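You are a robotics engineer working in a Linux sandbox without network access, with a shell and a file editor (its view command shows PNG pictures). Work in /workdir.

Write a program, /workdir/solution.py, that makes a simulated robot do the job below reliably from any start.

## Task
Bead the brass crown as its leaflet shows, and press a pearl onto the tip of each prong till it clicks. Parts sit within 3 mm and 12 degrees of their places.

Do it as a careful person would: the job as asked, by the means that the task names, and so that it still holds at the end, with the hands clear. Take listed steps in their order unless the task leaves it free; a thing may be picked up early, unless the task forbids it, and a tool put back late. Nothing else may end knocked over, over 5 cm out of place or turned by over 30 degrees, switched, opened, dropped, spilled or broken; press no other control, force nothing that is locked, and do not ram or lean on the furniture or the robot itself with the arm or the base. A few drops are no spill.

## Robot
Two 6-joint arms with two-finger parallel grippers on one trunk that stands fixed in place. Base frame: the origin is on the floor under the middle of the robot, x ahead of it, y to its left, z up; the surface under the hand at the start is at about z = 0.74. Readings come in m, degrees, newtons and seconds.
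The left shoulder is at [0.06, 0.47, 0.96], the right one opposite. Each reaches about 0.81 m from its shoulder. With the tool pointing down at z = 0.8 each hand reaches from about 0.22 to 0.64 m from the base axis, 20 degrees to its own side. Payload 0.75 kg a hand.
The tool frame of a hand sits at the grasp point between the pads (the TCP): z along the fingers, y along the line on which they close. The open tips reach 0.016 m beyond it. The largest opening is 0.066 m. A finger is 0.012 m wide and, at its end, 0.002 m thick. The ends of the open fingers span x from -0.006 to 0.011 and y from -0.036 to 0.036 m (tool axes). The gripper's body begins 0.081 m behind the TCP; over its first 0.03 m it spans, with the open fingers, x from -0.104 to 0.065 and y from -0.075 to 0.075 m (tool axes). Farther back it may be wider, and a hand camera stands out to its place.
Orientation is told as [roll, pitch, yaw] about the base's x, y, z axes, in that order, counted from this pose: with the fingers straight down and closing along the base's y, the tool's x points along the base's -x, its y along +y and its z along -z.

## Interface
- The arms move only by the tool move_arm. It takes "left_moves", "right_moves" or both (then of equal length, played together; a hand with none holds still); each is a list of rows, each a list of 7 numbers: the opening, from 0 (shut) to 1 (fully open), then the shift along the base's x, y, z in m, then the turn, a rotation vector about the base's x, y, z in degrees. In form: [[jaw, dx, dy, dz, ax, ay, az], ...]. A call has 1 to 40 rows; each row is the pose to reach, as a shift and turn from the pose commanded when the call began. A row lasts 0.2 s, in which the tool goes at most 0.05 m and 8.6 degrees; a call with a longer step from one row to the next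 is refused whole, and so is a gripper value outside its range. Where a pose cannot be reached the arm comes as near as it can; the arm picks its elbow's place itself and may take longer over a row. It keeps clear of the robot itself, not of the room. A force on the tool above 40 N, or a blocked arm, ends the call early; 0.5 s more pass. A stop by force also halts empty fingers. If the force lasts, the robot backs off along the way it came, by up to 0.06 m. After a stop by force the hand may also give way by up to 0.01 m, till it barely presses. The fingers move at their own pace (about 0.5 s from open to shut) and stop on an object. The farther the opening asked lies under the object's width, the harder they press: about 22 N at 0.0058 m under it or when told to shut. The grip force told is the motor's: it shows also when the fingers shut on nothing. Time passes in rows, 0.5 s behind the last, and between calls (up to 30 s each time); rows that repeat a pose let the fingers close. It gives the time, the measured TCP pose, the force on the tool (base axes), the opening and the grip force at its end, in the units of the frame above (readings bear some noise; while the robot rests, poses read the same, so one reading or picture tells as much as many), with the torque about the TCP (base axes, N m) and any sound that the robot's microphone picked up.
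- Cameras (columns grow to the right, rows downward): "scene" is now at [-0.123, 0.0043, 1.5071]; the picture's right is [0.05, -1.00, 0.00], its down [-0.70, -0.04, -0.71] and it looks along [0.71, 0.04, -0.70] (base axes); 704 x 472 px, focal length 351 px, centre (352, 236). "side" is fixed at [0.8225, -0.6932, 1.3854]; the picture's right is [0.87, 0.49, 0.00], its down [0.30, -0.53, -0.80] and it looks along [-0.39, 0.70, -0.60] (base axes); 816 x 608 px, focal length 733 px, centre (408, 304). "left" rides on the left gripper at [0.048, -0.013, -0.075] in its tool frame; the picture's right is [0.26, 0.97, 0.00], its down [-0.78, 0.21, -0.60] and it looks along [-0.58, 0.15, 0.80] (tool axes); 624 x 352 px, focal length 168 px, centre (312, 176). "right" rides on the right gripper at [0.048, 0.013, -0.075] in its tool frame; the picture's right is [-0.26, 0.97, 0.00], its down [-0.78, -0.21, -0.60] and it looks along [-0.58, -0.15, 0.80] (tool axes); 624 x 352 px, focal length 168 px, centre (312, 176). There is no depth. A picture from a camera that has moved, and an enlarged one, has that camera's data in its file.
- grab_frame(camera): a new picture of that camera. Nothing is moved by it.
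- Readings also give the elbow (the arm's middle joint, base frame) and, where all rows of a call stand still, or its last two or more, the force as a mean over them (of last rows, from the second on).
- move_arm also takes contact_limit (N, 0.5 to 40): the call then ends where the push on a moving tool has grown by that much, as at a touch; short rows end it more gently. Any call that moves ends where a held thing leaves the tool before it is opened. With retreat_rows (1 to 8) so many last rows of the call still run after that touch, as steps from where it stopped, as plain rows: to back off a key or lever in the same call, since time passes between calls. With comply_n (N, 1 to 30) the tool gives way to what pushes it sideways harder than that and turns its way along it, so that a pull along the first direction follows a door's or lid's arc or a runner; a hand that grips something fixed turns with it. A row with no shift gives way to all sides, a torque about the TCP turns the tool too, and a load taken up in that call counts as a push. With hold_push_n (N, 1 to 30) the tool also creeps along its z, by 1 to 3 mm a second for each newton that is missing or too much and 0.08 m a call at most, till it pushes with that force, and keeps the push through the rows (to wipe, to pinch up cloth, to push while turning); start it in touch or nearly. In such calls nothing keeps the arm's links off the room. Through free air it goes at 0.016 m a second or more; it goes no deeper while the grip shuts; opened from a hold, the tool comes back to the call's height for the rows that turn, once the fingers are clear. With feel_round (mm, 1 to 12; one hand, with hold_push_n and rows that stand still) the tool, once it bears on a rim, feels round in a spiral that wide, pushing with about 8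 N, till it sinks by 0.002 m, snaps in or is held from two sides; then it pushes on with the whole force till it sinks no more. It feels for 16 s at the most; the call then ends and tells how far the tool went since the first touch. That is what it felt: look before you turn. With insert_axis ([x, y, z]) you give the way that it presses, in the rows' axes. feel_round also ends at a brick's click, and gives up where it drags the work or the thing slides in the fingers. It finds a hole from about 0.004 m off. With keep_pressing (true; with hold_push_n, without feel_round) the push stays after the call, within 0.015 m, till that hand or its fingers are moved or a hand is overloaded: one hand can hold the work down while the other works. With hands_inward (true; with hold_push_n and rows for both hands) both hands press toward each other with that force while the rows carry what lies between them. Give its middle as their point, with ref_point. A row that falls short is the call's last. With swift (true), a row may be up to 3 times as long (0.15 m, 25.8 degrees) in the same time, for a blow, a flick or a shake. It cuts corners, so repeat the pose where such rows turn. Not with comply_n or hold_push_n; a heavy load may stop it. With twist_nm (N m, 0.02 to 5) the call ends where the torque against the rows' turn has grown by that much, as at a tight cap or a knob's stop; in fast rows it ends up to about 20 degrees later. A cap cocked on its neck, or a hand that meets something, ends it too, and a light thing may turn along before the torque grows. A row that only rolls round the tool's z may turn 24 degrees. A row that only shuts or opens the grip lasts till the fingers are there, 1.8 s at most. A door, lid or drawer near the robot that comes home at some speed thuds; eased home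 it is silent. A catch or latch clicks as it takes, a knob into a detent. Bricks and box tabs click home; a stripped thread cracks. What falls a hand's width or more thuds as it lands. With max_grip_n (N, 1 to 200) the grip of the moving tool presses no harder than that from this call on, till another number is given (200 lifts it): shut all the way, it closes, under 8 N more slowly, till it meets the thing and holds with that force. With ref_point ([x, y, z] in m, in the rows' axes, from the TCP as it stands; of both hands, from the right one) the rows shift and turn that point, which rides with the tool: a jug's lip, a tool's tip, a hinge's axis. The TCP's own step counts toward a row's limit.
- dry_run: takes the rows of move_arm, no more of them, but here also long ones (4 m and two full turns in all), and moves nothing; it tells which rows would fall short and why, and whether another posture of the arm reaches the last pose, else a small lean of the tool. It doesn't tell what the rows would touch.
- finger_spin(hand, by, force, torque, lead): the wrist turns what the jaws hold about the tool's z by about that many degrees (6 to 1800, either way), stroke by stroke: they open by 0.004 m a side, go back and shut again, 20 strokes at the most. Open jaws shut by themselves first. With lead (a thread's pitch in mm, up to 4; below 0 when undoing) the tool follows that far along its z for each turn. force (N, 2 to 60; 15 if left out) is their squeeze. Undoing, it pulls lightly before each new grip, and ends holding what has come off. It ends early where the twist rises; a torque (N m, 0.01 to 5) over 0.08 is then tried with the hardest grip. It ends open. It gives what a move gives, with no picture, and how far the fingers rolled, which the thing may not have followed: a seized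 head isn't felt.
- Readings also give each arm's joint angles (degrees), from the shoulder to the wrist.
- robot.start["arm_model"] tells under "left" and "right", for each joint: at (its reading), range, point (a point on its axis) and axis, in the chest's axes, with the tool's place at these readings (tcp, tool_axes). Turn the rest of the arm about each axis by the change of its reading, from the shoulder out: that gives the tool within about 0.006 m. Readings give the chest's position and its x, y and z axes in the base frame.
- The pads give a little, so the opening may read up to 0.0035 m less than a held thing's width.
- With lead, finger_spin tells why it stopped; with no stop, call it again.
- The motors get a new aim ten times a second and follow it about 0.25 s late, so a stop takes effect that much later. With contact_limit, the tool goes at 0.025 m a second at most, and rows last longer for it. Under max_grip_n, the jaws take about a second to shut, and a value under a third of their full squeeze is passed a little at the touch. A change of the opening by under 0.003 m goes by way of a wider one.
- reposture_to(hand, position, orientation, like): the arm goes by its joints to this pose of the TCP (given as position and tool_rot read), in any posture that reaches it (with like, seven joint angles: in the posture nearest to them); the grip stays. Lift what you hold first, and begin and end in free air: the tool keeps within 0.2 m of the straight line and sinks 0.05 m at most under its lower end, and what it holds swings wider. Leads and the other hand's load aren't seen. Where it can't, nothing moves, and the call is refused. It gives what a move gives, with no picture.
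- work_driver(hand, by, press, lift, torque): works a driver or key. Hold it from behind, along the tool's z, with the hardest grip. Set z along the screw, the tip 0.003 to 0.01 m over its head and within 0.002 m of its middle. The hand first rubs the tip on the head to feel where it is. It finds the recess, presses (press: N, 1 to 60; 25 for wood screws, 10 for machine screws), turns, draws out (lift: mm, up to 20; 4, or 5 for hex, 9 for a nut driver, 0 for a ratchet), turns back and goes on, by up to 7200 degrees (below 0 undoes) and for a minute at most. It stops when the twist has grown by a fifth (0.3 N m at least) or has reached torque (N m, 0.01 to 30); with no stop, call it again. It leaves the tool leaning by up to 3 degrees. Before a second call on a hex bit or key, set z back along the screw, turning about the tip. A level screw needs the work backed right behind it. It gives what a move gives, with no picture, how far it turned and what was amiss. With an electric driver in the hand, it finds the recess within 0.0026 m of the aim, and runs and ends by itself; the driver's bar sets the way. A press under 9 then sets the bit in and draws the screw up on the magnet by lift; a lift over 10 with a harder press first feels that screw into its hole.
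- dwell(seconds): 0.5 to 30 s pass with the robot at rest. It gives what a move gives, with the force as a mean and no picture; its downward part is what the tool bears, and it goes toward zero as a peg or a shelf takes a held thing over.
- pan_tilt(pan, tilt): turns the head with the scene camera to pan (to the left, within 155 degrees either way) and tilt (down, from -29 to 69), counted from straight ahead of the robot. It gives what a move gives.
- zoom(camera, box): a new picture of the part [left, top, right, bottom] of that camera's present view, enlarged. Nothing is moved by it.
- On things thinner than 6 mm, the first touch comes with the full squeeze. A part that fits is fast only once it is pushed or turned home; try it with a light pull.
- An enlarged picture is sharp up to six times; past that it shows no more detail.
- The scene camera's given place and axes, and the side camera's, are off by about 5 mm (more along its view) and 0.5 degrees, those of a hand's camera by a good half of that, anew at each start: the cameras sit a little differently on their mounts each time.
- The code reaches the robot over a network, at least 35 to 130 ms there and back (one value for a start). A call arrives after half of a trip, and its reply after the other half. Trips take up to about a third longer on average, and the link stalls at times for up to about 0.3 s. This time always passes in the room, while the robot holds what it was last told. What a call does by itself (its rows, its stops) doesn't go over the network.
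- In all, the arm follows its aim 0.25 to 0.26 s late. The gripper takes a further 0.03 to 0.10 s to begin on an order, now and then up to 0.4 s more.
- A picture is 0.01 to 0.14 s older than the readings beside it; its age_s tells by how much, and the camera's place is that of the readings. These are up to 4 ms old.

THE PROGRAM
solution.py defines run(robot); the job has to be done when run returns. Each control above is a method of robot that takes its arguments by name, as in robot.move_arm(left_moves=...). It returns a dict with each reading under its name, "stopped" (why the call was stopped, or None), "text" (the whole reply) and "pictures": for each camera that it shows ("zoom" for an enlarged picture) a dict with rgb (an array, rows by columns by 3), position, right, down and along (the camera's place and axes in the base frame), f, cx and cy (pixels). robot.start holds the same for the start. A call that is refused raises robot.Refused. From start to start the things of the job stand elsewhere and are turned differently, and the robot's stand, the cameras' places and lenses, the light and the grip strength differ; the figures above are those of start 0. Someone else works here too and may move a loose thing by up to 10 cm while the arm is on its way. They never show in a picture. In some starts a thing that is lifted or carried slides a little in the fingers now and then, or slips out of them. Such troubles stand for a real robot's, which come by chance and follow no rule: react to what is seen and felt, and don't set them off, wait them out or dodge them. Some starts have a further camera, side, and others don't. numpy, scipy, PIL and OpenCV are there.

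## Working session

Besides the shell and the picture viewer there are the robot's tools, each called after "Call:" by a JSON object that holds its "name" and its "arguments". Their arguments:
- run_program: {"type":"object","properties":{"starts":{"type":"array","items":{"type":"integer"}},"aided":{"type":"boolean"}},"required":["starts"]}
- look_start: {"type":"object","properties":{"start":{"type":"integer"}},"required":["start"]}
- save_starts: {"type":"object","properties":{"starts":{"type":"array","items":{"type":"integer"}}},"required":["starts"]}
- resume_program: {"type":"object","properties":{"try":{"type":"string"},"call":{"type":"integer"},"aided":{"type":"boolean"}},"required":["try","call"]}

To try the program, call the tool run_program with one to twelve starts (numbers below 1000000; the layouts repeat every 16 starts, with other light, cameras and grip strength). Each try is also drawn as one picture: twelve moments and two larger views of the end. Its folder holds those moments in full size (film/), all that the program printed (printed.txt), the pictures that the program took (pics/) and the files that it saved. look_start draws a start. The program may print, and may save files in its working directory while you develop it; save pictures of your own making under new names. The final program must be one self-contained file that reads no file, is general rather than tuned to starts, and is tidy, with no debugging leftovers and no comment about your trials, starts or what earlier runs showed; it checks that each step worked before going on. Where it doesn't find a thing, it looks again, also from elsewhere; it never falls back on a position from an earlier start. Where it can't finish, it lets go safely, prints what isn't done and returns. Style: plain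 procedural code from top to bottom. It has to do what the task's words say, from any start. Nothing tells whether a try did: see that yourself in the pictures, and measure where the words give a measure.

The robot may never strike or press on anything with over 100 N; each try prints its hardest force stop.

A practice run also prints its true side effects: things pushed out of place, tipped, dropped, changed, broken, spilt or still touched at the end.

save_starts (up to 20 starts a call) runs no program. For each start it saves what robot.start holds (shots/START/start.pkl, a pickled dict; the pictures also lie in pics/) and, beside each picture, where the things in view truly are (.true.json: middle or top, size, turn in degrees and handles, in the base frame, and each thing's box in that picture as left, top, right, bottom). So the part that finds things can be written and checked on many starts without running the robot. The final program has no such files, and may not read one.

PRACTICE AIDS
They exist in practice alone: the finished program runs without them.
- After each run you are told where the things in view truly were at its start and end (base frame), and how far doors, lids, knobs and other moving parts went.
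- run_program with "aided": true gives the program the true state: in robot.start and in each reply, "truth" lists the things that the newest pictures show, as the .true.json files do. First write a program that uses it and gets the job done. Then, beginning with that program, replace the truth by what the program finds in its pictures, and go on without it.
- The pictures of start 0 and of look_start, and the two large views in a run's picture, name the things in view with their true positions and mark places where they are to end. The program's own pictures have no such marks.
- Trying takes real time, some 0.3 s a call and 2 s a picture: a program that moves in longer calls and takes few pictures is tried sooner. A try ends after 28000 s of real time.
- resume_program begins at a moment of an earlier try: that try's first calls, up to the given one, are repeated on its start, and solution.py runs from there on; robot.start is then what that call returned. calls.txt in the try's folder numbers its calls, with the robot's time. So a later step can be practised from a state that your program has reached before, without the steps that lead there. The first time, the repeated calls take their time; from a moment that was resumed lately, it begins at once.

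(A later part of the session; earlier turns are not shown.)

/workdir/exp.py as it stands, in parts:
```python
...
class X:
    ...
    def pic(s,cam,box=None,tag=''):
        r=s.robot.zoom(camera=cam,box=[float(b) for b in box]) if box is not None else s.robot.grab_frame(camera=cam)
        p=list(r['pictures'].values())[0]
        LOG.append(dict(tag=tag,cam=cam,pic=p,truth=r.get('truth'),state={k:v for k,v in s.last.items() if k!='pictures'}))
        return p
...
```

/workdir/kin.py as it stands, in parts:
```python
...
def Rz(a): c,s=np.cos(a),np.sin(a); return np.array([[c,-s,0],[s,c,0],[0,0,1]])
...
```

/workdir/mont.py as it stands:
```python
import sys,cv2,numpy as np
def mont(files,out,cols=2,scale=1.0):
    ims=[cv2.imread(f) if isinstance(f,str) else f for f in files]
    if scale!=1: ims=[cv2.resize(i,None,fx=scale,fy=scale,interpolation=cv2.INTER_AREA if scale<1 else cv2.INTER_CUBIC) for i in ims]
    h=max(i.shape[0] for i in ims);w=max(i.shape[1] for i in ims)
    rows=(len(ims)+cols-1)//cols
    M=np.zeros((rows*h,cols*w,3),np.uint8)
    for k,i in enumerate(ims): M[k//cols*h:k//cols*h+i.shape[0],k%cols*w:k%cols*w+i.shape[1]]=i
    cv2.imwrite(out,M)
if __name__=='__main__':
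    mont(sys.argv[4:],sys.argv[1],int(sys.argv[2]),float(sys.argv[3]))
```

View /workdir/pics/a.png

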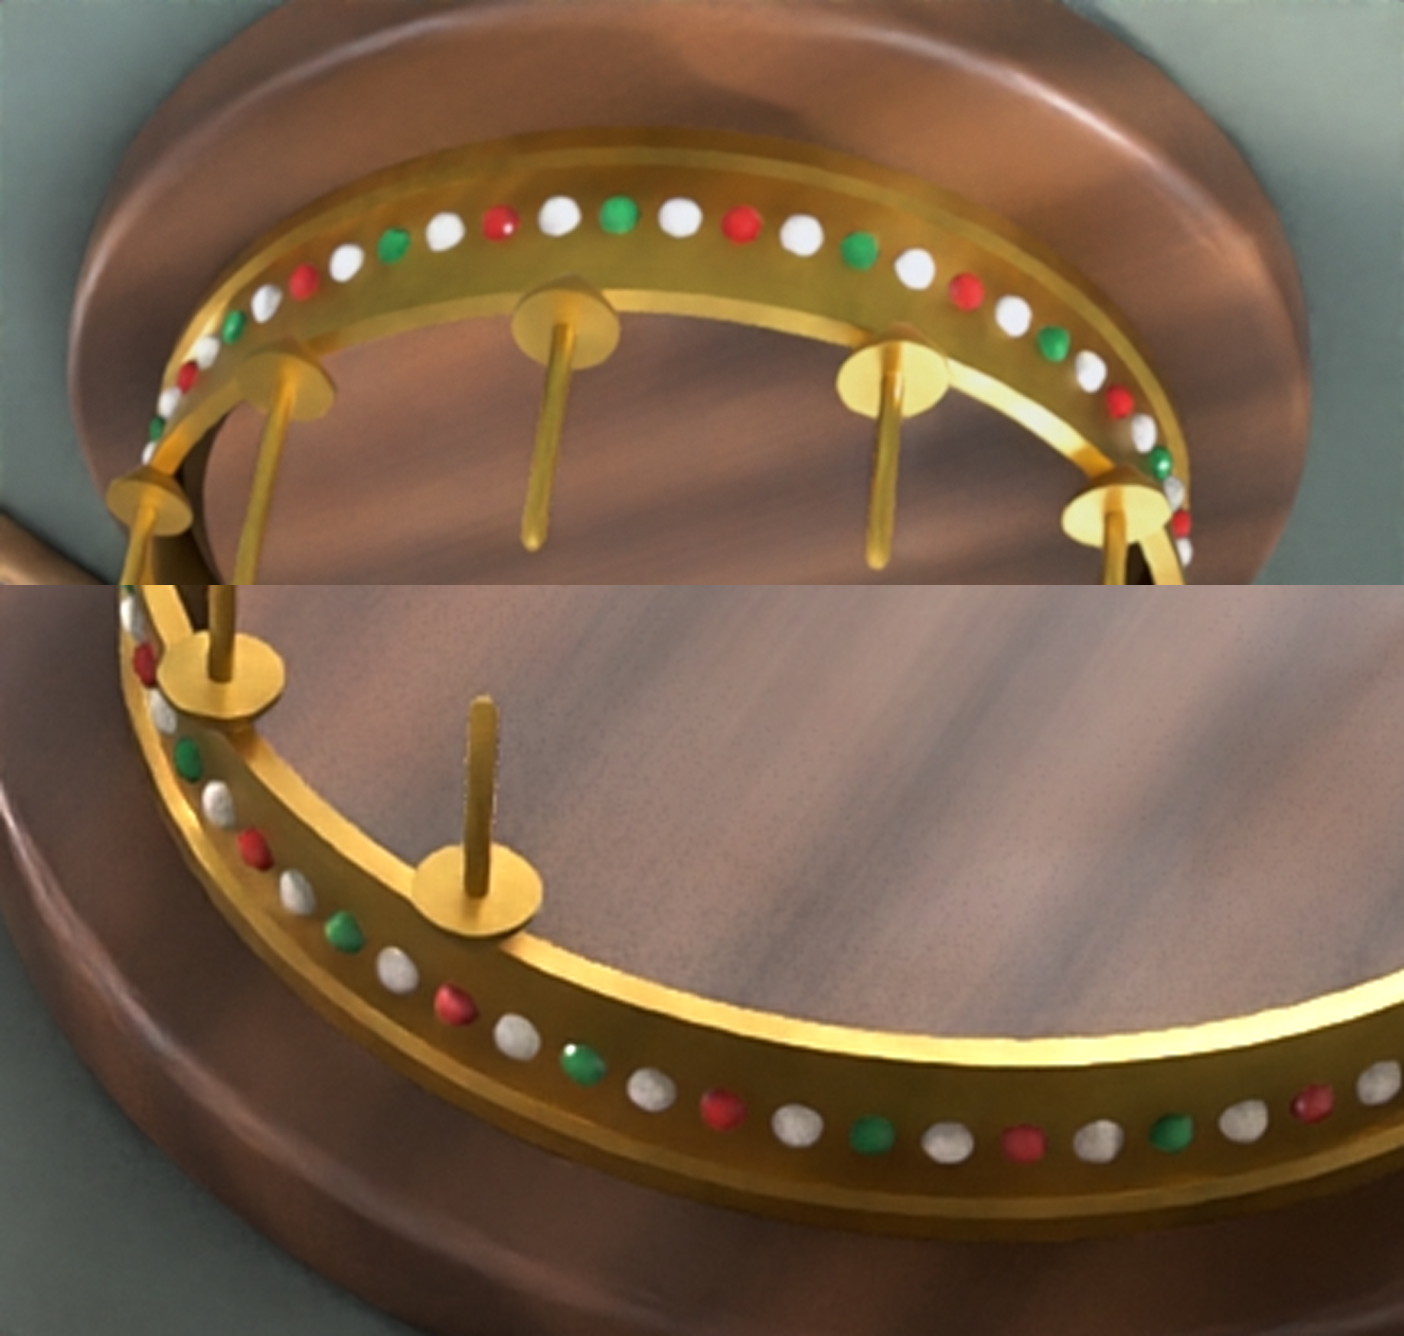

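```bash
cd /workdir; mkdir -p src; cat > src/p0_head.py <<'EOF'
"""Thread the crown's beads onto its prongs and press a pearl onto each tip."""
import itertools

import cv2
import numpy as np
from scipy.optimize import least_squares
from scipy.spatial.transform import Rotation

EOF
cat > vis0.py <<'EOF'
import cv2,numpy as np
from scipy.optimize import least_squares
from scipy.spatial.transform import Rotation
UP=np.array([0,0,1.])
CR=dict(R=.076,phi=27.,l3=.0225,l2=.0225,l1=.0265,l0=.0525,rp=.0014,Ri=.0745,Ro=.0775,zt=-.005,Rg=.0772,zg=-.0155,rg=.0021,g0=0.,rc=.0065,taper=.0015)
def unit(v): return v/np.linalg.norm(v,axis=-1,keepdims=True)
def pixel(pic,C): return C[...,:2]/C[...,2:]*pic['f']+[pic['cx'],pic['cy']]
def sample(img,uv):
    uv=(uv-0.5).astype(np.float32)
    return cv2.remap(img,uv[...,0],uv[...,1],cv2.INTER_LINEAR,borderMode=cv2.BORDER_REPLICATE)
def soft(x,lo,hi): return np.clip((x-lo)/(hi-lo),0,1)
def colour_maps(pic):
    hsv=cv2.cvtColor(cv2.GaussianBlur(pic['rgb'].astype(np.float32)/255,(0,0),0.7),cv2.COLOR_RGB2HSV)
    h,s,v=cv2.split(hsv)
    def hue(mid,half,edge): return soft(-np.abs((h-mid+180)%360-180),-half-edge,-half)
    return dict(brass=hue(49,13,6)*soft(s+soft(v,.9,1)*.25,.27,.42),red=hue(356,12,8)*soft(s,.38,.55),green=hue(142,26,14)*soft(s,.3,.45),white=soft(-s,-.36,-.2)*soft(v,.3,.45))
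def outline(eye,C=CR):
    X=[];N=[];K=[];I=[]
    def add(x,n,k,i): X.append(x);N.append(n);K.extend([k]*len(x));I.extend([i]*len(x))
    t=np.arange(12)*np.pi/6
    for g in range(-36,36):
        a=np.pi+np.radians(5*g+C['g0']);o=np.array([np.cos(a),np.sin(a),0]);c=o*C['Rg']+UP*C['zg'];v=unit(eye-c)
        if v@o<0.35: continue
        e1=unit(np.cross(v,UP));d=np.outer(np.cos(t),e1)+np.outer(np.sin(t),np.cross(v,e1))
        h=(C['Ro']-C['Rg'])/C['rg'];do=d@o
        rim=unit(d-np.outer(do,o))*np.sqrt(max(1-h*h,.05))+h*o
        add(c+C['rg']*np.where((do>h)[:,None],d,rim),d,['red','white','green','white'][g%4],'gem')
    a=np.radians(np.arange(0,360,2.5));o=np.c_[np.cos(a),np.sin(a),0*a]
    cups=np.pi+np.radians(C['phi'])*np.arange(-3,4)
    free=np.abs(a[:,None]-cups).min(1)>0.13
    face=(unit((eye-o*C['R'])[:,:2])*o[:,:2]).sum(1)
    m=free&(face>.3);add(o[m]*C['Ri']+UP*C['zt'],-o[m]+UP*.01,'brass','in')
    m=free&(face<-.15);add(o[m]*C['Ro']+UP*C['zt'],o[m]+UP*.01,'brass','out')
    for k,b in enumerate(cups):
        c=np.array([np.cos(b),np.sin(b),0])*C['R'];L=C['l%d'%abs(k-3)];s=unit(np.cross(eye-c,UP))
        z=np.linspace(.007,L-.003,9 if k!=3 else 20)
        for sg in(1,-1): add(c+np.outer(z,UP)+sg*s*C['rp'],np.tile(sg*s,(len(z),1)),'brass','prong')
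        add(np.tile(c+L*UP,(2,1)),np.tile(UP,(2,1)),'brass','tip')
        f=np.cross(s,UP);f=f*np.sign(f@(c-eye));w=np.radians([-70,-55,-40,40,55,70]);d=np.outer(np.cos(w),f)+np.outer(np.sin(w),s)
        add(c+d*C['rc'],d,'brass','cup')
    X=np.vstack(X);N=np.vstack(N);K=np.array(K);I=np.array(I)
    flat=np.isin(I,['in','out','cup']);T=np.cross(N,np.where(flat[:,None],UP,unit(eye-X)))
    return X,N,unit(T),K,I
def project(pic,R,t,X,N,T):
    C=X@R.T+t;u=pixel(pic,C);d=pixel(pic,C+1e-4*T@R.T)-u;n=unit(d[:,::-1]*[1,-1])
    n*=np.sign((n*(pixel(pic,C+1e-4*N@R.T)-u)).sum(1))[:,None]
    return u,n,pic['f']/C[:,2]*1e-3
def inside(pic,u,m=3):
    H,W=pic['rgb'].shape[:2];return (u[:,0]>m)&(u[:,1]>m)&(u[:,0]<W-m)&(u[:,1]<H-m)
def shift_search(pic,maps,u,n,mm,K,reach):
    step=max(1,int(np.median(mm)*.6));g=np.arange(-(reach//step),reach//step+1)*step
    G=np.stack(np.meshgrid(g,g),-1).reshape(-1,1,2);S=np.zeros(len(G))
    for k in set(K):
        m=(K==k)&inside(pic,u,-reach)
        if not m.any(): continue
        M=cv2.GaussianBlur(maps[k],(0,0),step*.8);M[[0,-1]]=0;M[:,[0,-1]]=0;d=n[m]*mm[m,None]*1.0
        S+=(sample(M,u[m]-d+G)-sample(M,u[m]+d+G)).sum(1)
    return G[S.argmax(),0],S.max()
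def find_edges(pic,maps,u,n,mm,K,reach):
    s=np.arange(-reach-4,reach+4.01,.5);P=u[:,None]+n[:,None]*s[:,None]
    img=cv2.GaussianBlur(pic['rgb'].astype(np.float32),(0,0),.7)
    c=sample(img,P);m=np.zeros(P.shape[:2],np.float32)
    for k in set(K): m[K==k]=sample(maps[k],P[K==k])
    grad=np.linalg.norm(c[:,9:-7]-c[:,7:-9],axis=2)
    drop=(m[:,2:-14]+m[:,4:-12]-m[:,12:-4]-m[:,14:-2])/2
    s=s[8:-8];score=grad*soft(drop,.15,.6)*np.exp(-.5*(s/(reach+1))**2)
    i=np.clip(score.argmax(1),2,len(s)-3);r=np.arange(len(u))[:,None];win=i[:,None]+np.arange(-2,3)
    i=np.clip(win[r[:,0],grad[r,win].argmax(1)],1,len(s)-2);r=r[:,0]
    a,b,c=grad[r,i-1],grad[r,i],grad[r,i+1]
    off=s[i]+.5*np.clip(.5*(a-c)/np.minimum(a-2*b+c,-1e-6),-1,1)
    ok=(score.max(1)>4)&(b>=a)&(b>=c)&inside(pic,u+n*off[:,None])
    return u+n*off[:,None],ok
def fit_crown(pic,R,t,reach_mm=10,C=CR):
    maps=colour_maps(pic)
    X,N,T,K,I=outline(-t@R,C);u,n,mm=project(pic,R,t,X,N,T)
    sh,sc=shift_search(pic,maps,u,n,mm,K,int(reach_mm*np.median(mm)))
    t=t+np.r_[sh/np.median(mm)*1e-3,0]
    for reach in(2.5,1.8,1.2,.8,.6):
        X,N,T,K,I=outline(-t@R,C);u,n,mm=project(pic,R,t,X,N,T)
        e,ok=find_edges(pic,maps,u,n,mm,K,max(2,round(reach*np.median(mm))))
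        def res(x): return np.r_[((pixel(pic,X[ok]@(Rotation.from_rotvec(x[:3]).as_matrix()@R).T+t+x[3:])-e[ok])*n[ok]).sum(1),x[:3]*30,x[3:]*100]
        s=least_squares(res,np.zeros(6),loss='cauchy',f_scale=max(.4,reach*np.median(mm)*.2),x_scale=[1,1,1,.1,.1,.1])
        R=Rotation.from_rotvec(s.x[:3]).as_matrix()@R;t=t+s.x[3:]
    return R,t,dict(e=e,ok=ok,n=n,r=s.fun[:-6],I=I,K=K,u=u,X=X,eye=None)
def camR(p):
    u,s,v=np.linalg.svd(np.array([p['right'],p['down'],p['along']]).T); return u@v
def draw(pic,d):
    im=cv2.resize(pic['rgb'][...,::-1],None,fx=2,fy=2,interpolation=cv2.INTER_CUBIC)
    for p in d['u']:
        if np.abs(p).max()<5000: cv2.circle(im,tuple((p*2).astype(int)),1,(255,0,0),-1)
    for p,r in zip(d['e'][d['ok']],d['r']): cv2.circle(im,tuple((p*2).astype(int)),1,(255,0,255) if abs(r)<1 else (0,0,0),-1)
    return im
EOF
cat > an6.py <<'EOF'
from vis0 import *
import pickle,json
from kin import Rz
from mont import mont
np.set_printoptions(suppress=True,precision=4,linewidth=200)
def load(f):
    p=json.load(open(f+'.json'));p['rgb']=cv2.imread(f+'.png')[...,::-1].copy()
    for k in('position','right','down','along'):p[k]=np.array(p[k])
    return p
P=[load('runs/002_start0/pics/008_zoom'),load('runs/002_start0/pics/011_zoom'),load('runs/003_start0/pics/015_zoom'),load('runs/003_start0/pics/009_zoom')]
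ims=[]
for p in P:
    Rc=camR(p);R=Rc.T;t=(np.array([.568,-.05,.787])-p['position'])@Rc
    R,t,d=fit_crown(p,R,t,14)
    print(p['position']+Rc@t,Rotation.from_matrix(Rc@R).as_rotvec(degrees=True),d['ok'].sum(),np.median(np.abs(d['r'])))
    ims.append(draw(p,d))
mont(ims[1:3],'pics/a.png',1,0.9)
EOF
time python3 an6.py
```

```text
[ 0.572  -0.0605  0.7863] [-0.5077 -0.3514 -0.3024] 427 0.5476756814266905
[ 0.5665 -0.0459  0.7751] [ 0.1448 -0.4299  0.1805] 399 0.6599028664496545
[ 0.5777 -0.0459  0.7776] [-0.4998 -0.1581  1.4371] 286 0.5938257744263556
[ 0.5761 -0.0443  0.7775] [0.5095 1.2286 1.615 ] 203 0.5186096787015646
real	0m2.829s
user	0m2.696s
sys	0m0.354s
```

View /workdir/pics/a.png

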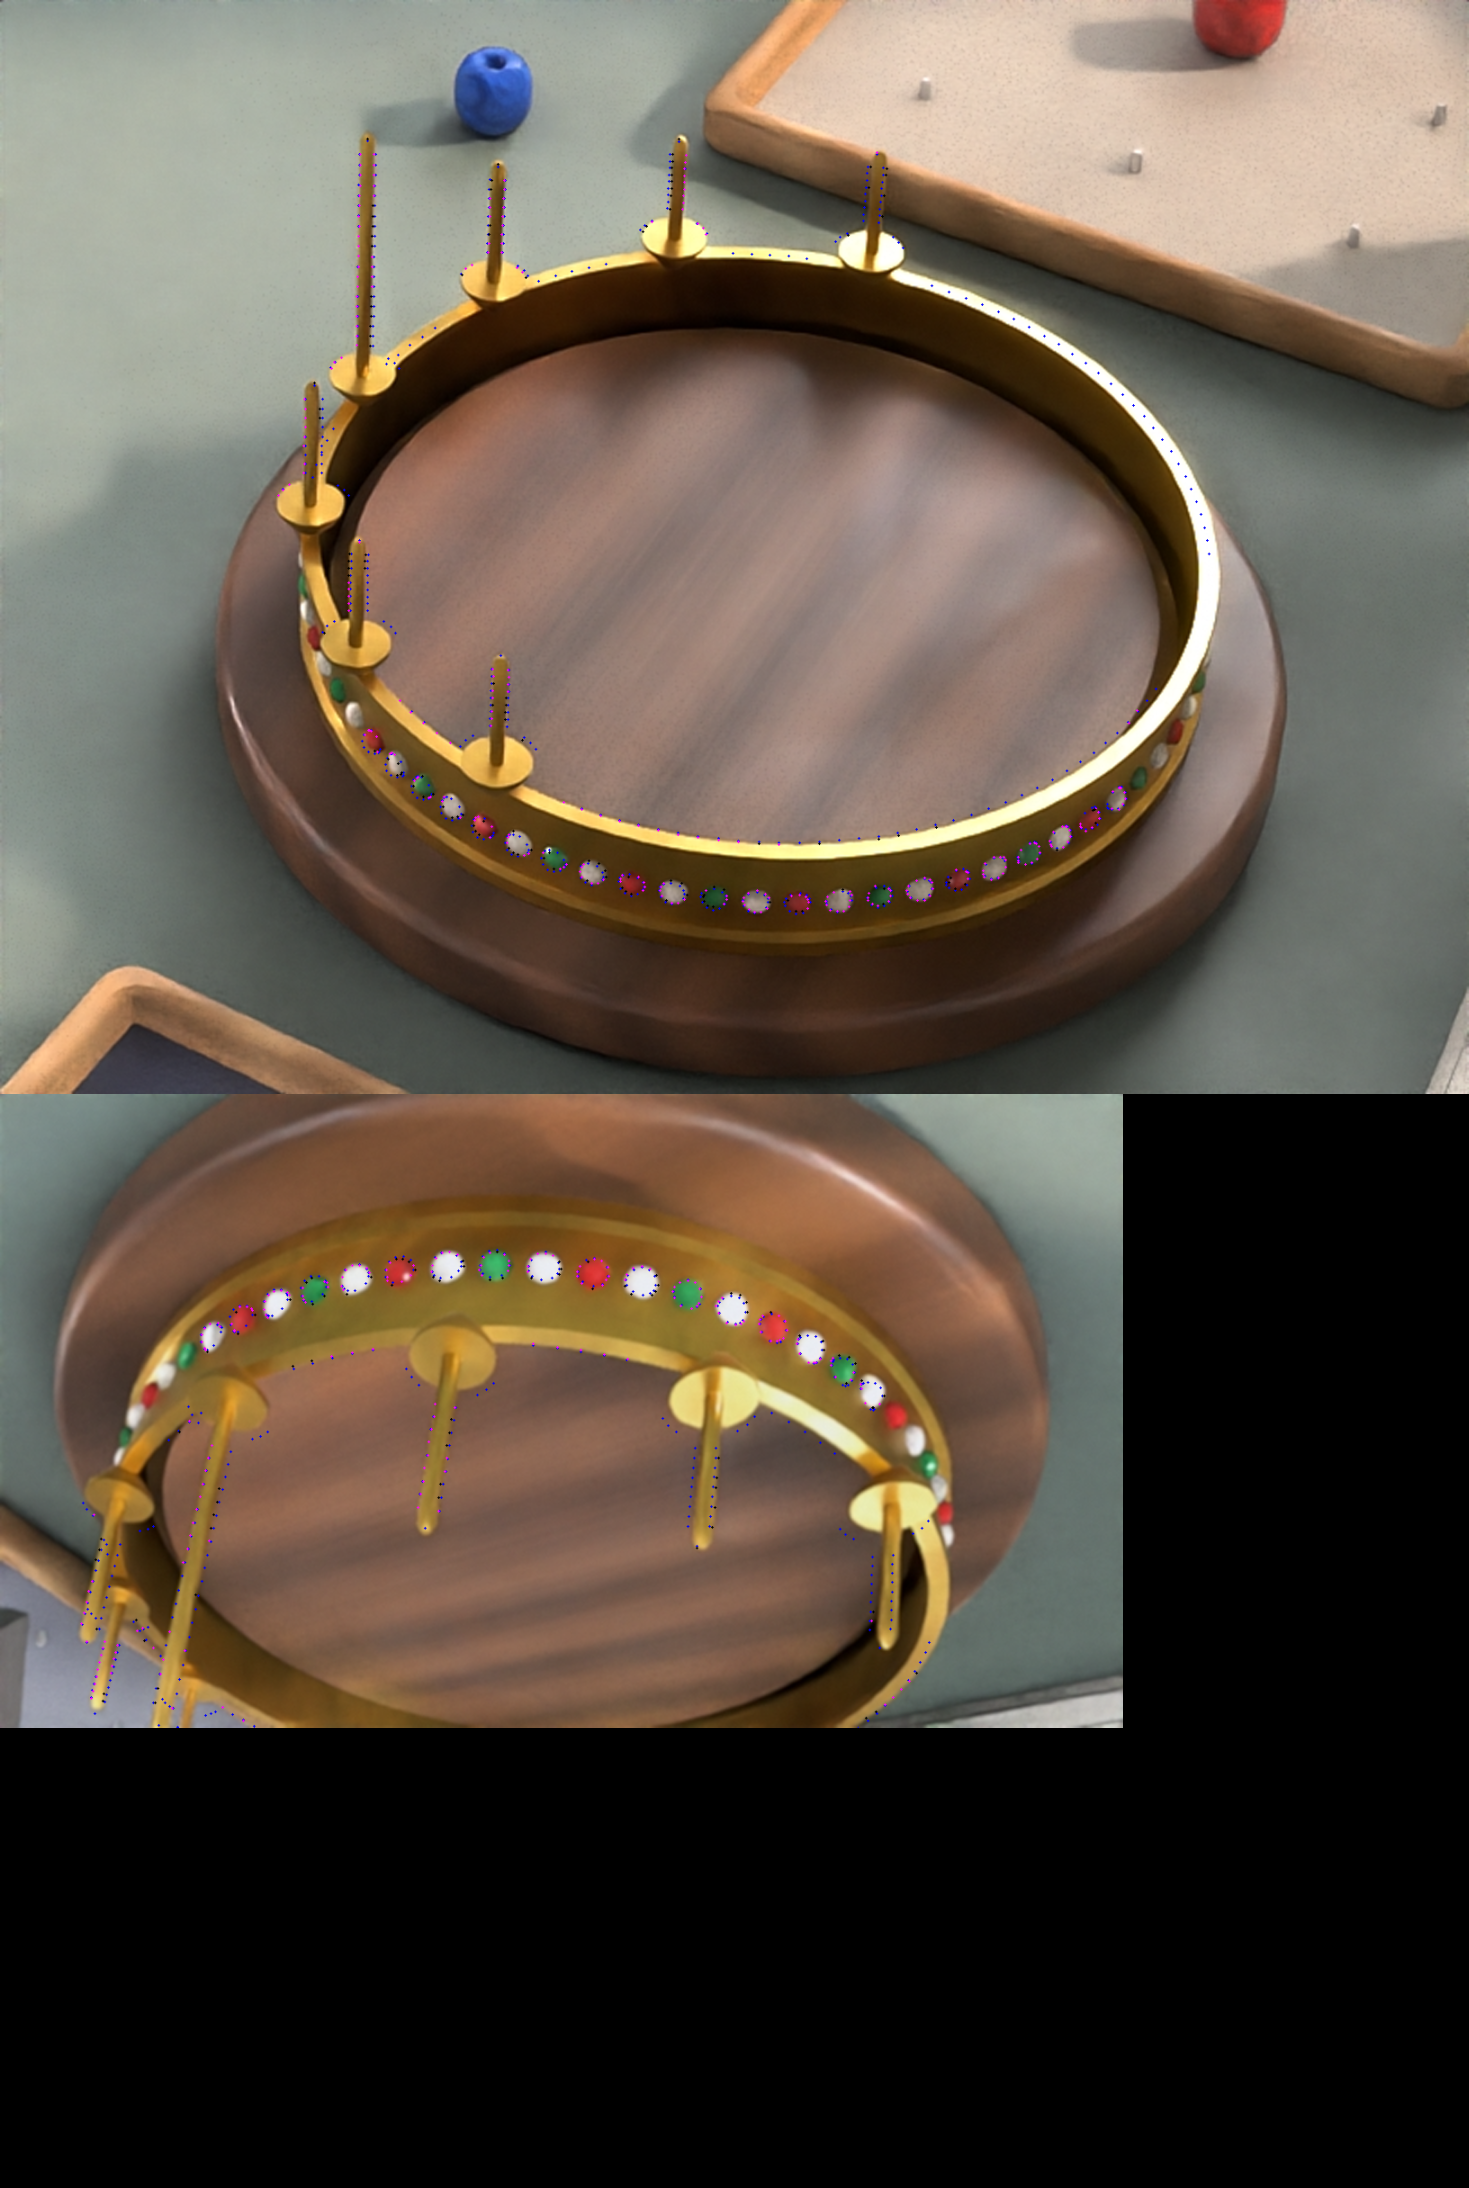

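```bash
cd /workdir; sed -i 's/brass=hue(49,13,6)\*soft(s+soft(v,.9,1)\*.25,.27,.42)/brass=np.maximum(hue(49,13,6)*soft(s+soft(v,.9,1)*.25,.27,.42),soft(v,.96,.99)*hue(55,15,10))/' vis0.py
cat > an6.py <<'EOF'
from vis0 import *
import pickle,json
from kin import Rz
from mont import mont
np.set_printoptions(suppress=True,precision=4,linewidth=200)
def load(f):
    p=json.load(open(f+'.json'));p['rgb']=cv2.imread(f+'.png')[...,::-1].copy()
    for k in('position','right','down','along'):p[k]=np.array(p[k])
    return p
CR.update(Ri=.0745,Ro=.0775,zt=-.004,Rg=.0765,zg=-.015,rg=.0022,rc=.006)
def head(p):
    Rc=camR(p);maps=colour_maps(p);best=None
    for yaw in range(-20,21,4):
        R=Rc.T@Rz(np.radians(yaw));t=(np.array([.57,0,.78])-p['position'])@Rc
        X,N,T,K,I=outline(-t@R);u,n,mm=project(p,R,t,X,N,T)
        sh,sc=shift_search(p,maps,u,n,mm,K,int(70*np.median(mm)))
        if best is None or sc>best[0]: best=(sc,R,t+np.r_[sh/p['f']*t[2],0])
    R,t,d=fit_crown(p,*best[1:],4);d=Rc@t
    Rw=Rc@R;return p['position']+d*(.78-p['position'][2])/d[2],np.arctan2(Rw[1,0],Rw[0,0])
S=[]
for st in(0,1,6,13):
    L=pickle.load(open(f'runs/005_start{st}/log.pkl','rb'))
    tl=[e['pic'] for e in L if 'pic' in e and e['tag']=='tile'][1]
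    c,yaw=head(tl);print(st,c,np.degrees(yaw))
    P=[tl]+[e['pic'] for e in L if 'pic' in e and e['tag']=='crown']
    if st==0: P+=[load('runs/002_start0/pics/%03d_zoom'%k) for k in(8,11,12)]+[load('runs/003_start0/pics/%03d_zoom'%k) for k in(9,15,43,77,133,148)]
    for p in P:
        Rc=camR(p);R,t,d=fit_crown(p,Rc.T@Rz(yaw),(c-p['position'])@Rc,16)
        good=(np.abs(d['r'])<1).sum();print('  ',p['position']+Rc@t-c,Rotation.from_matrix(Rc@R@Rz(-yaw)).as_rotvec(degrees=True),d['ok'].sum(),good)
        if good>130: S.append([p,R,t])
pickle.dump(S,open('ba.pkl','wb'))
EOF
time python3 an6.py
cat > an7.py <<'EOF'
from vis0 import *
import pickle
S=pickle.load(open('ba.pkl','rb'))
CR.update(Ri=.0745,Ro=.0775,zt=-.004,Rg=.0765,zg=-.015,rg=.0022,rc=.006)
keys=[k for k in CR if k not in('R','taper')]
for s in S: s.append(colour_maps(s[0]))
for it,reach in enumerate((2,2,1.5,1.5,1.2,1,1,.8,.8,.6,.6,.6)):
    H=np.zeros((len(keys),)*2);g=np.zeros(len(keys));keep=[];al=[]
    for s in S:
        p,R,t,maps=s;eye=-t@R
        X,N,T,K,I=outline(eye);u,n,mm=project(p,R,t,X,N,T);e,ok=find_edges(p,maps,u,n,mm,K,max(2,round(reach*np.median(mm))))
        f=lambda X,R,t:((pixel(p,X[ok]@R.T+t)-e[ok])*n[ok]).sum(1)
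        r=f(X,R,t);A=[];B=[]
        for k in keys:
            C=dict(CR);C[k]+=1e-9 if abs(C[k])<1 and k!='g0' else 1e-7;A.append((f(outline(eye,C)[0],R,t)-r)/(C[k]-CR[k]))
        for j in range(6):
            x=np.zeros(6);x[j]=1e-7;B.append((f(X,Rotation.from_rotvec(x[:3]).as_matrix()@R,t+x[3:])-r)/1e-7)
        w=1/np.sqrt(1+(r/max(.5,reach*np.median(mm)*.25))**2);A=np.array(A).T*w[:,None];B=np.array(B).T*w[:,None];rw=r*w
        Bi=np.linalg.pinv(B);A2=A-B@(Bi@A);H+=A2.T@A2;g+=A2.T@rw;keep.append((Bi,A,rw));al.append(np.abs(r))
    d=-np.linalg.solve(H,g)
    for k,v in zip(keys,d): CR[k]+=v
    for s,(Bi,A,rw) in zip(S,keep):
        x=-Bi@(rw+A@d);s[1]=Rotation.from_rotvec(x[:3]).as_matrix()@s[1];s[2]=s[2]+x[3:]
    print(np.median(np.concatenate(al)).round(3),sum(map(len,al)),{k:round(float(v*(1000 if k not in('phi','g0') else 1)),2) for k,v in CR.items()})
print([round(float(np.median(a)),2) for a in al])
pickle.dump((CR,[s[:3] for s in S]),open('ba2.pkl','wb'))
EOF
time python3 an7.py | tail -4
```

```text
Traceback (most recent call last):
  File "/workdir/an6.py", line 24, in <module>
    c,yaw=head(tl);print(st,c,np.degrees(yaw))
          ~~~~^^^^
  File "/workdir/an6.py", line 16, in head
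    sh,sc=shift_search(p,maps,u,n,mm,K,int(70*np.median(mm)))
          ~~~~~~~~~~~~^^^^^^^^^^^^^^^^^^^^^^^^^^^^^^^^^^^^^^^
  File "/workdir/vis0.py", line 57, in shift_search
    S+=(sample(M,u[m]-d+G)-sample(M,u[m]+d+G)).sum(1)
        ~~~~~~^^^^^^^^^^^^
  File "/workdir/vis0.py", line 10, in sample
    return cv2.remap(img,uv[...,0],uv[...,1],cv2.INTER_LINEAR,borderMode=cv2.BORDER_REPLICATE)
           ~~~~~~~~~^^^^^^^^^^^^^^^^^^^^^^^^^^^^^^^^^^^^^^^^^^^^^^^^^^^^^^^^^^^^^^^^^^^^^^^^^^
cv2.error: OpenCV(4.12.0) /io/opencv/modules/imgproc/src/imgwarp.cpp:1713: error: (-215:Assertion failed) dst.cols < SHRT_MAX && dst.rows < SHRT_MAX && src.cols < SHRT_MAX && src.rows < SHRT_MAX in function 'remap'


real	0m1.166s
user	0m0.959s
sys	0m0.359s
Traceback (most recent call last):
  File "/workdir/an7.py", line 3, in <module>
    S=pickle.load(open('ba.pkl','rb'))
                  ~~~~^^^^^^^^^^^^^^^
FileNotFoundError: [Errno 2] No such file or directory: 'ba.pkl'

real	0m0.641s
user	0m0.775s
sys	0m0.080s
```

```bash
cd /workdir; ls -la; cat kin.py; cat exp.py
```

```text
total 156
drwxr-xr-x  7 agent agent  4096 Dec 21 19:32 .
drwxr-xr-x 22 root  root   4096 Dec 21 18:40 ..
-rw-r--r--  1 agent agent  1489 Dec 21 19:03 an1.py
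-rw-r--r--  1 agent agent   562 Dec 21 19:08 an2.py
-rw-r--r--  1 agent agent  2844 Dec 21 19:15 an3.py
-rw-r--r--  1 agent agent  1508 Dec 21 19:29 an4.py
-rw-r--r--  1 agent agent  1248 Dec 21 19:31 an5.py
-rw-r--r--  1 agent agent  1625 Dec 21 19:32 an6.py
-rw-r--r--  1 agent agent  1587 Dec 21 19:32 an7.py
-rw-r--r--  1 agent agent 11701 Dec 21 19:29 band.pkl
-rw-r--r--  1 agent agent  1328 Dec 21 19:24 body.py
-rw-r--r--  1 agent agent  2490 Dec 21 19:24 exp.py
-rw-r--r--  1 agent agent  2566 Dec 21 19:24 kin.py
-rw-r--r--  1 agent agent   623 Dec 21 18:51 mont.py
drwxr-xr-x  2 agent agent  4096 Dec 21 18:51 pics
-rw-r--r--  1 agent agent  1019 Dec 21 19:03 plot.py
-rw-r--r--  1 agent agent 50748 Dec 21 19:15 pnp.pkl
drwxr-xr-x 16 agent agent  4096 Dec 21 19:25 runs
drwxr-xr-x 18 agent agent  4096 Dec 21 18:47 shots
-rw-r--r--  1 agent agent  6384 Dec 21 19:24 solution.py
drwxr-xr-x  2 agent agent  4096 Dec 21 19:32 src
drwxr-xr-x  3 agent agent  4096 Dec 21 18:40 start0
-rw-r--r--  1 agent agent  5694 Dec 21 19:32 vis0.py
import numpy as np
from scipy.spatial.transform import Rotation as Rot
R0=np.diag([-1.,1,-1])
IDX=[0,1,3,4,5,6]
def pose(r,h):
    return np.array(r[h+'_position']), Rot.from_euler('xyz',r[h+'_tool_rot'],degrees=True).as_matrix()@R0
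def ori(az,t): return Rot.from_euler('yz',[-t,az],degrees=True).as_matrix()@R0
def Rx(a): c,s=np.cos(a),np.sin(a); return np.array([[1,0,0],[0,c,-s],[0,s,c]])
def Ry(a): c,s=np.cos(a),np.sin(a); return np.array([[c,0,s],[0,1,0],[-s,0,c]])
def Rz(a): c,s=np.cos(a),np.sin(a); return np.array([[c,-s,0],[s,c,0],[0,0,1]])
def fk(h,q):
    sg=1 if h=='left' else -1
    a=np.radians(q)
    p=np.array([0.06,0.47*sg,0.96]); R=Rz(-sg*a[0])
    P=[p];A=[np.array([0,0,-sg*1.])]
    P.append(p);A.append(R[:,1]); R=R@Ry(a[1]); p=p+R@np.array([0.05955,0,0.3])
    P.append(p);A.append(R[:,1]); R=R@Ry(a[2]-np.pi/2); p=p+R@np.array([0.3,0,0])
    P.append(p);A.append(-sg*R[:,0]); R=R@Rx(-sg*a[3])
    P.append(p);A.append(R[:,1]); R=R@Ry(a[4]); 
    P.append(p);A.append(-sg*R[:,0]); R=R@Rx(-sg*a[5]); p=p+R@np.array([0.19974,0,0])
    T=R@np.array([[0,0,1],[0,1,0],[-1,0,0.]])
    J=np.array([np.r_[np.cross(x,p-o),x] for o,x in zip(P,A)]).T*np.pi/180
    return p,T,J
def ik(h,p,R,q):
    q=np.array(q,float)
    for i in range(20):
        P,T,J=fk(h,q)
        e=np.r_[p-P,0.2*Rot.from_matrix(R@T.T).as_rotvec()]
        J=J*np.array([1,1,1,.2,.2,.2])[:,None]
        q=q+np.linalg.solve(J.T@J+1e-10*np.eye(6),J.T@e)
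    return q
def joints(r,h):
    q0=np.array(r[h+'_joint angles'])[IDX]; p,R=pose(r,h); q=q0.copy()
    W=np.r_[np.ones(3)/0.00008,np.ones(3)/np.radians(0.05)]
    for i in range(3):
        P,T,J=fk(h,q)
        e=np.r_[p-P,Rot.from_matrix(R@T.T).as_rotvec()]*W
        q=q+np.linalg.lstsq(np.vstack([J*W[:,None],np.eye(6)/0.03]),np.r_[e,(q0-q)/0.03],rcond=None)[0]
    return q
def iks(h,p,R,near=None):
    sg=1 if h=='left' else -1
    w=np.array(p)-0.19974*R[:,2]-[0.06,0.47*sg,0.96]
    r=np.hypot(w[0],w[1]);d=np.hypot(r,w[2]);L1=np.hypot(0.05955,0.3);L2=0.3
    if d>L1+L2: return None
    up=np.arctan2(w[2],r)+np.arccos((L1*L1+d*d-L2*L2)/(2*L1*d))
    q1=np.pi/2-up-np.arctan2(0.05955,0.3)
    dn=-np.arctan2(w[2]-L1*np.sin(up),r-L1*np.cos(up))
    az=np.arctan2(w[1],w[0])
    M=(Rz(az)@Ry(dn)).T@R@np.array([[0,0,-1],[0,1,0],[1,0,0.]])
    q4=np.arctan2(M[1,0],-M[2,0]) if np.hypot(M[1,0],M[2,0])>1e-6 else 0
    if abs(q4)>np.pi/2: q4-=np.pi*np.sign(q4)
    M=Rx(-q4)@M;q5=np.arctan2(-M[2,0],M[0,0]);M=Ry(-q5)@M;q6=np.arctan2(M[2,1],M[1,1])
    return np.degrees([-sg*az,q1,dn-q1+np.pi/2,-sg*q4,q5,-sg*q6])
import pickle,time
LOG=[]
class X:
    def __init__(s,robot):
        s.robot=robot; s.cmd={h:[pose(robot.start,h)[0],R0.copy()] for h in ('left','right')}; s.last=robot.start
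    def play(s,h,poses,jaw=1,tag='',**kw):
        cmd=s.cmd
        rows=[[jaw]+list(map(float,np.r_[p-cmd[h][0],Rot.from_matrix(R@cmd[h][1].T).as_rotvec(degrees=True)])) for p,R in poses]
        r=s.robot.move_arm(**{h+'_moves':rows},**kw)
        cmd[h]=list(poses[-1]); s.last=r
        LOG.append(dict(tag=tag,h=h,p=cmd[h][0],R=cmd[h][1],wall=time.time(),r={k:v for k,v in r.items() if k!='pictures'}))
        return r
    def go(s,h,p,R,jaw=1,tag='',**kw):
        cmd=s.cmd
        dp=np.array(p)-cmd[h][0]; rv=Rot.from_matrix(R@cmd[h][1].T).as_rotvec(degrees=True)
        n=max(1,int(np.ceil(max(np.linalg.norm(dp)/0.04,np.linalg.norm(rv)/8))))
        return s.play(h,[(cmd[h][0]+dp*(i+1)/n,Rot.from_rotvec(rv*(i+1)/n,degrees=True).as_matrix()@cmd[h][1]) for i in range(n)],jaw,tag,**kw)
    def gq(s,h,qs,jaw=1,tag='',**kw): return s.play(h,[fk(h,q)[:2] for q in qs],jaw,tag,**kw)
    def pic(s,cam,box=None,tag=''):
        r=s.robot.zoom(camera=cam,box=[float(b) for b in box]) if box is not None else s.robot.grab_frame(camera=cam)
        p=list(r['pictures'].values())[0]
        LOG.append(dict(tag=tag,cam=cam,pic=p,truth=r.get('truth'),state={k:v for k,v in s.last.items() if k!='pictures'}))
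        return p
    def save(s): pickle.dump(LOG,open('log.pkl','wb'))
def rad(h,p,t):
    return ori(np.degrees(np.arctan2(p[1]-(0.47 if h=='left' else -0.47),p[0]-0.06)),t)
def euler(R): return Rot.from_matrix(R@R0.T).as_euler('xyz',degrees=True)
def repo(x,h,q):
    p,R,_=fk(h,q)
    r=x.robot.reposture_to(hand=h,position=list(map(float,p)),orientation=list(map(float,euler(R))),like=list(map(float,np.insert(q,2,0))))
    x.cmd[h]=[p,R];x.last=r;x.q=getattr(x,'q',{});x.q[h]=np.array(q)
    LOG.append(dict(tag='repo',h=h,p=p,R=R,q=np.array(q),wall=time.time(),r={k:v for k,v in r.items() if k!='pictures'}))
def jm(x,h,q,jaw=1,tag='',prof=None,**kw):
    q0=x.q[h]
    if prof is None:
        n=1
        while True:
            P=[fk(h,q0+(q-q0)*i/n) for i in range(n+1)]
            if all(np.linalg.norm(a[0]-b[0])<0.045 and Rot.from_matrix(a[1]@b[1].T).magnitude()<0.14 for a,b in zip(P,P[1:])) and np.abs(q-q0).max()/n<12: break
            n+=1
        prof=np.arange(1,n+1)/n
    r=x.gq(h,[q0+(q-q0)*a for a in prof],jaw,tag,**kw);x.q[h]=np.array(q);LOG[-1]['q']=np.array(q);return r
```

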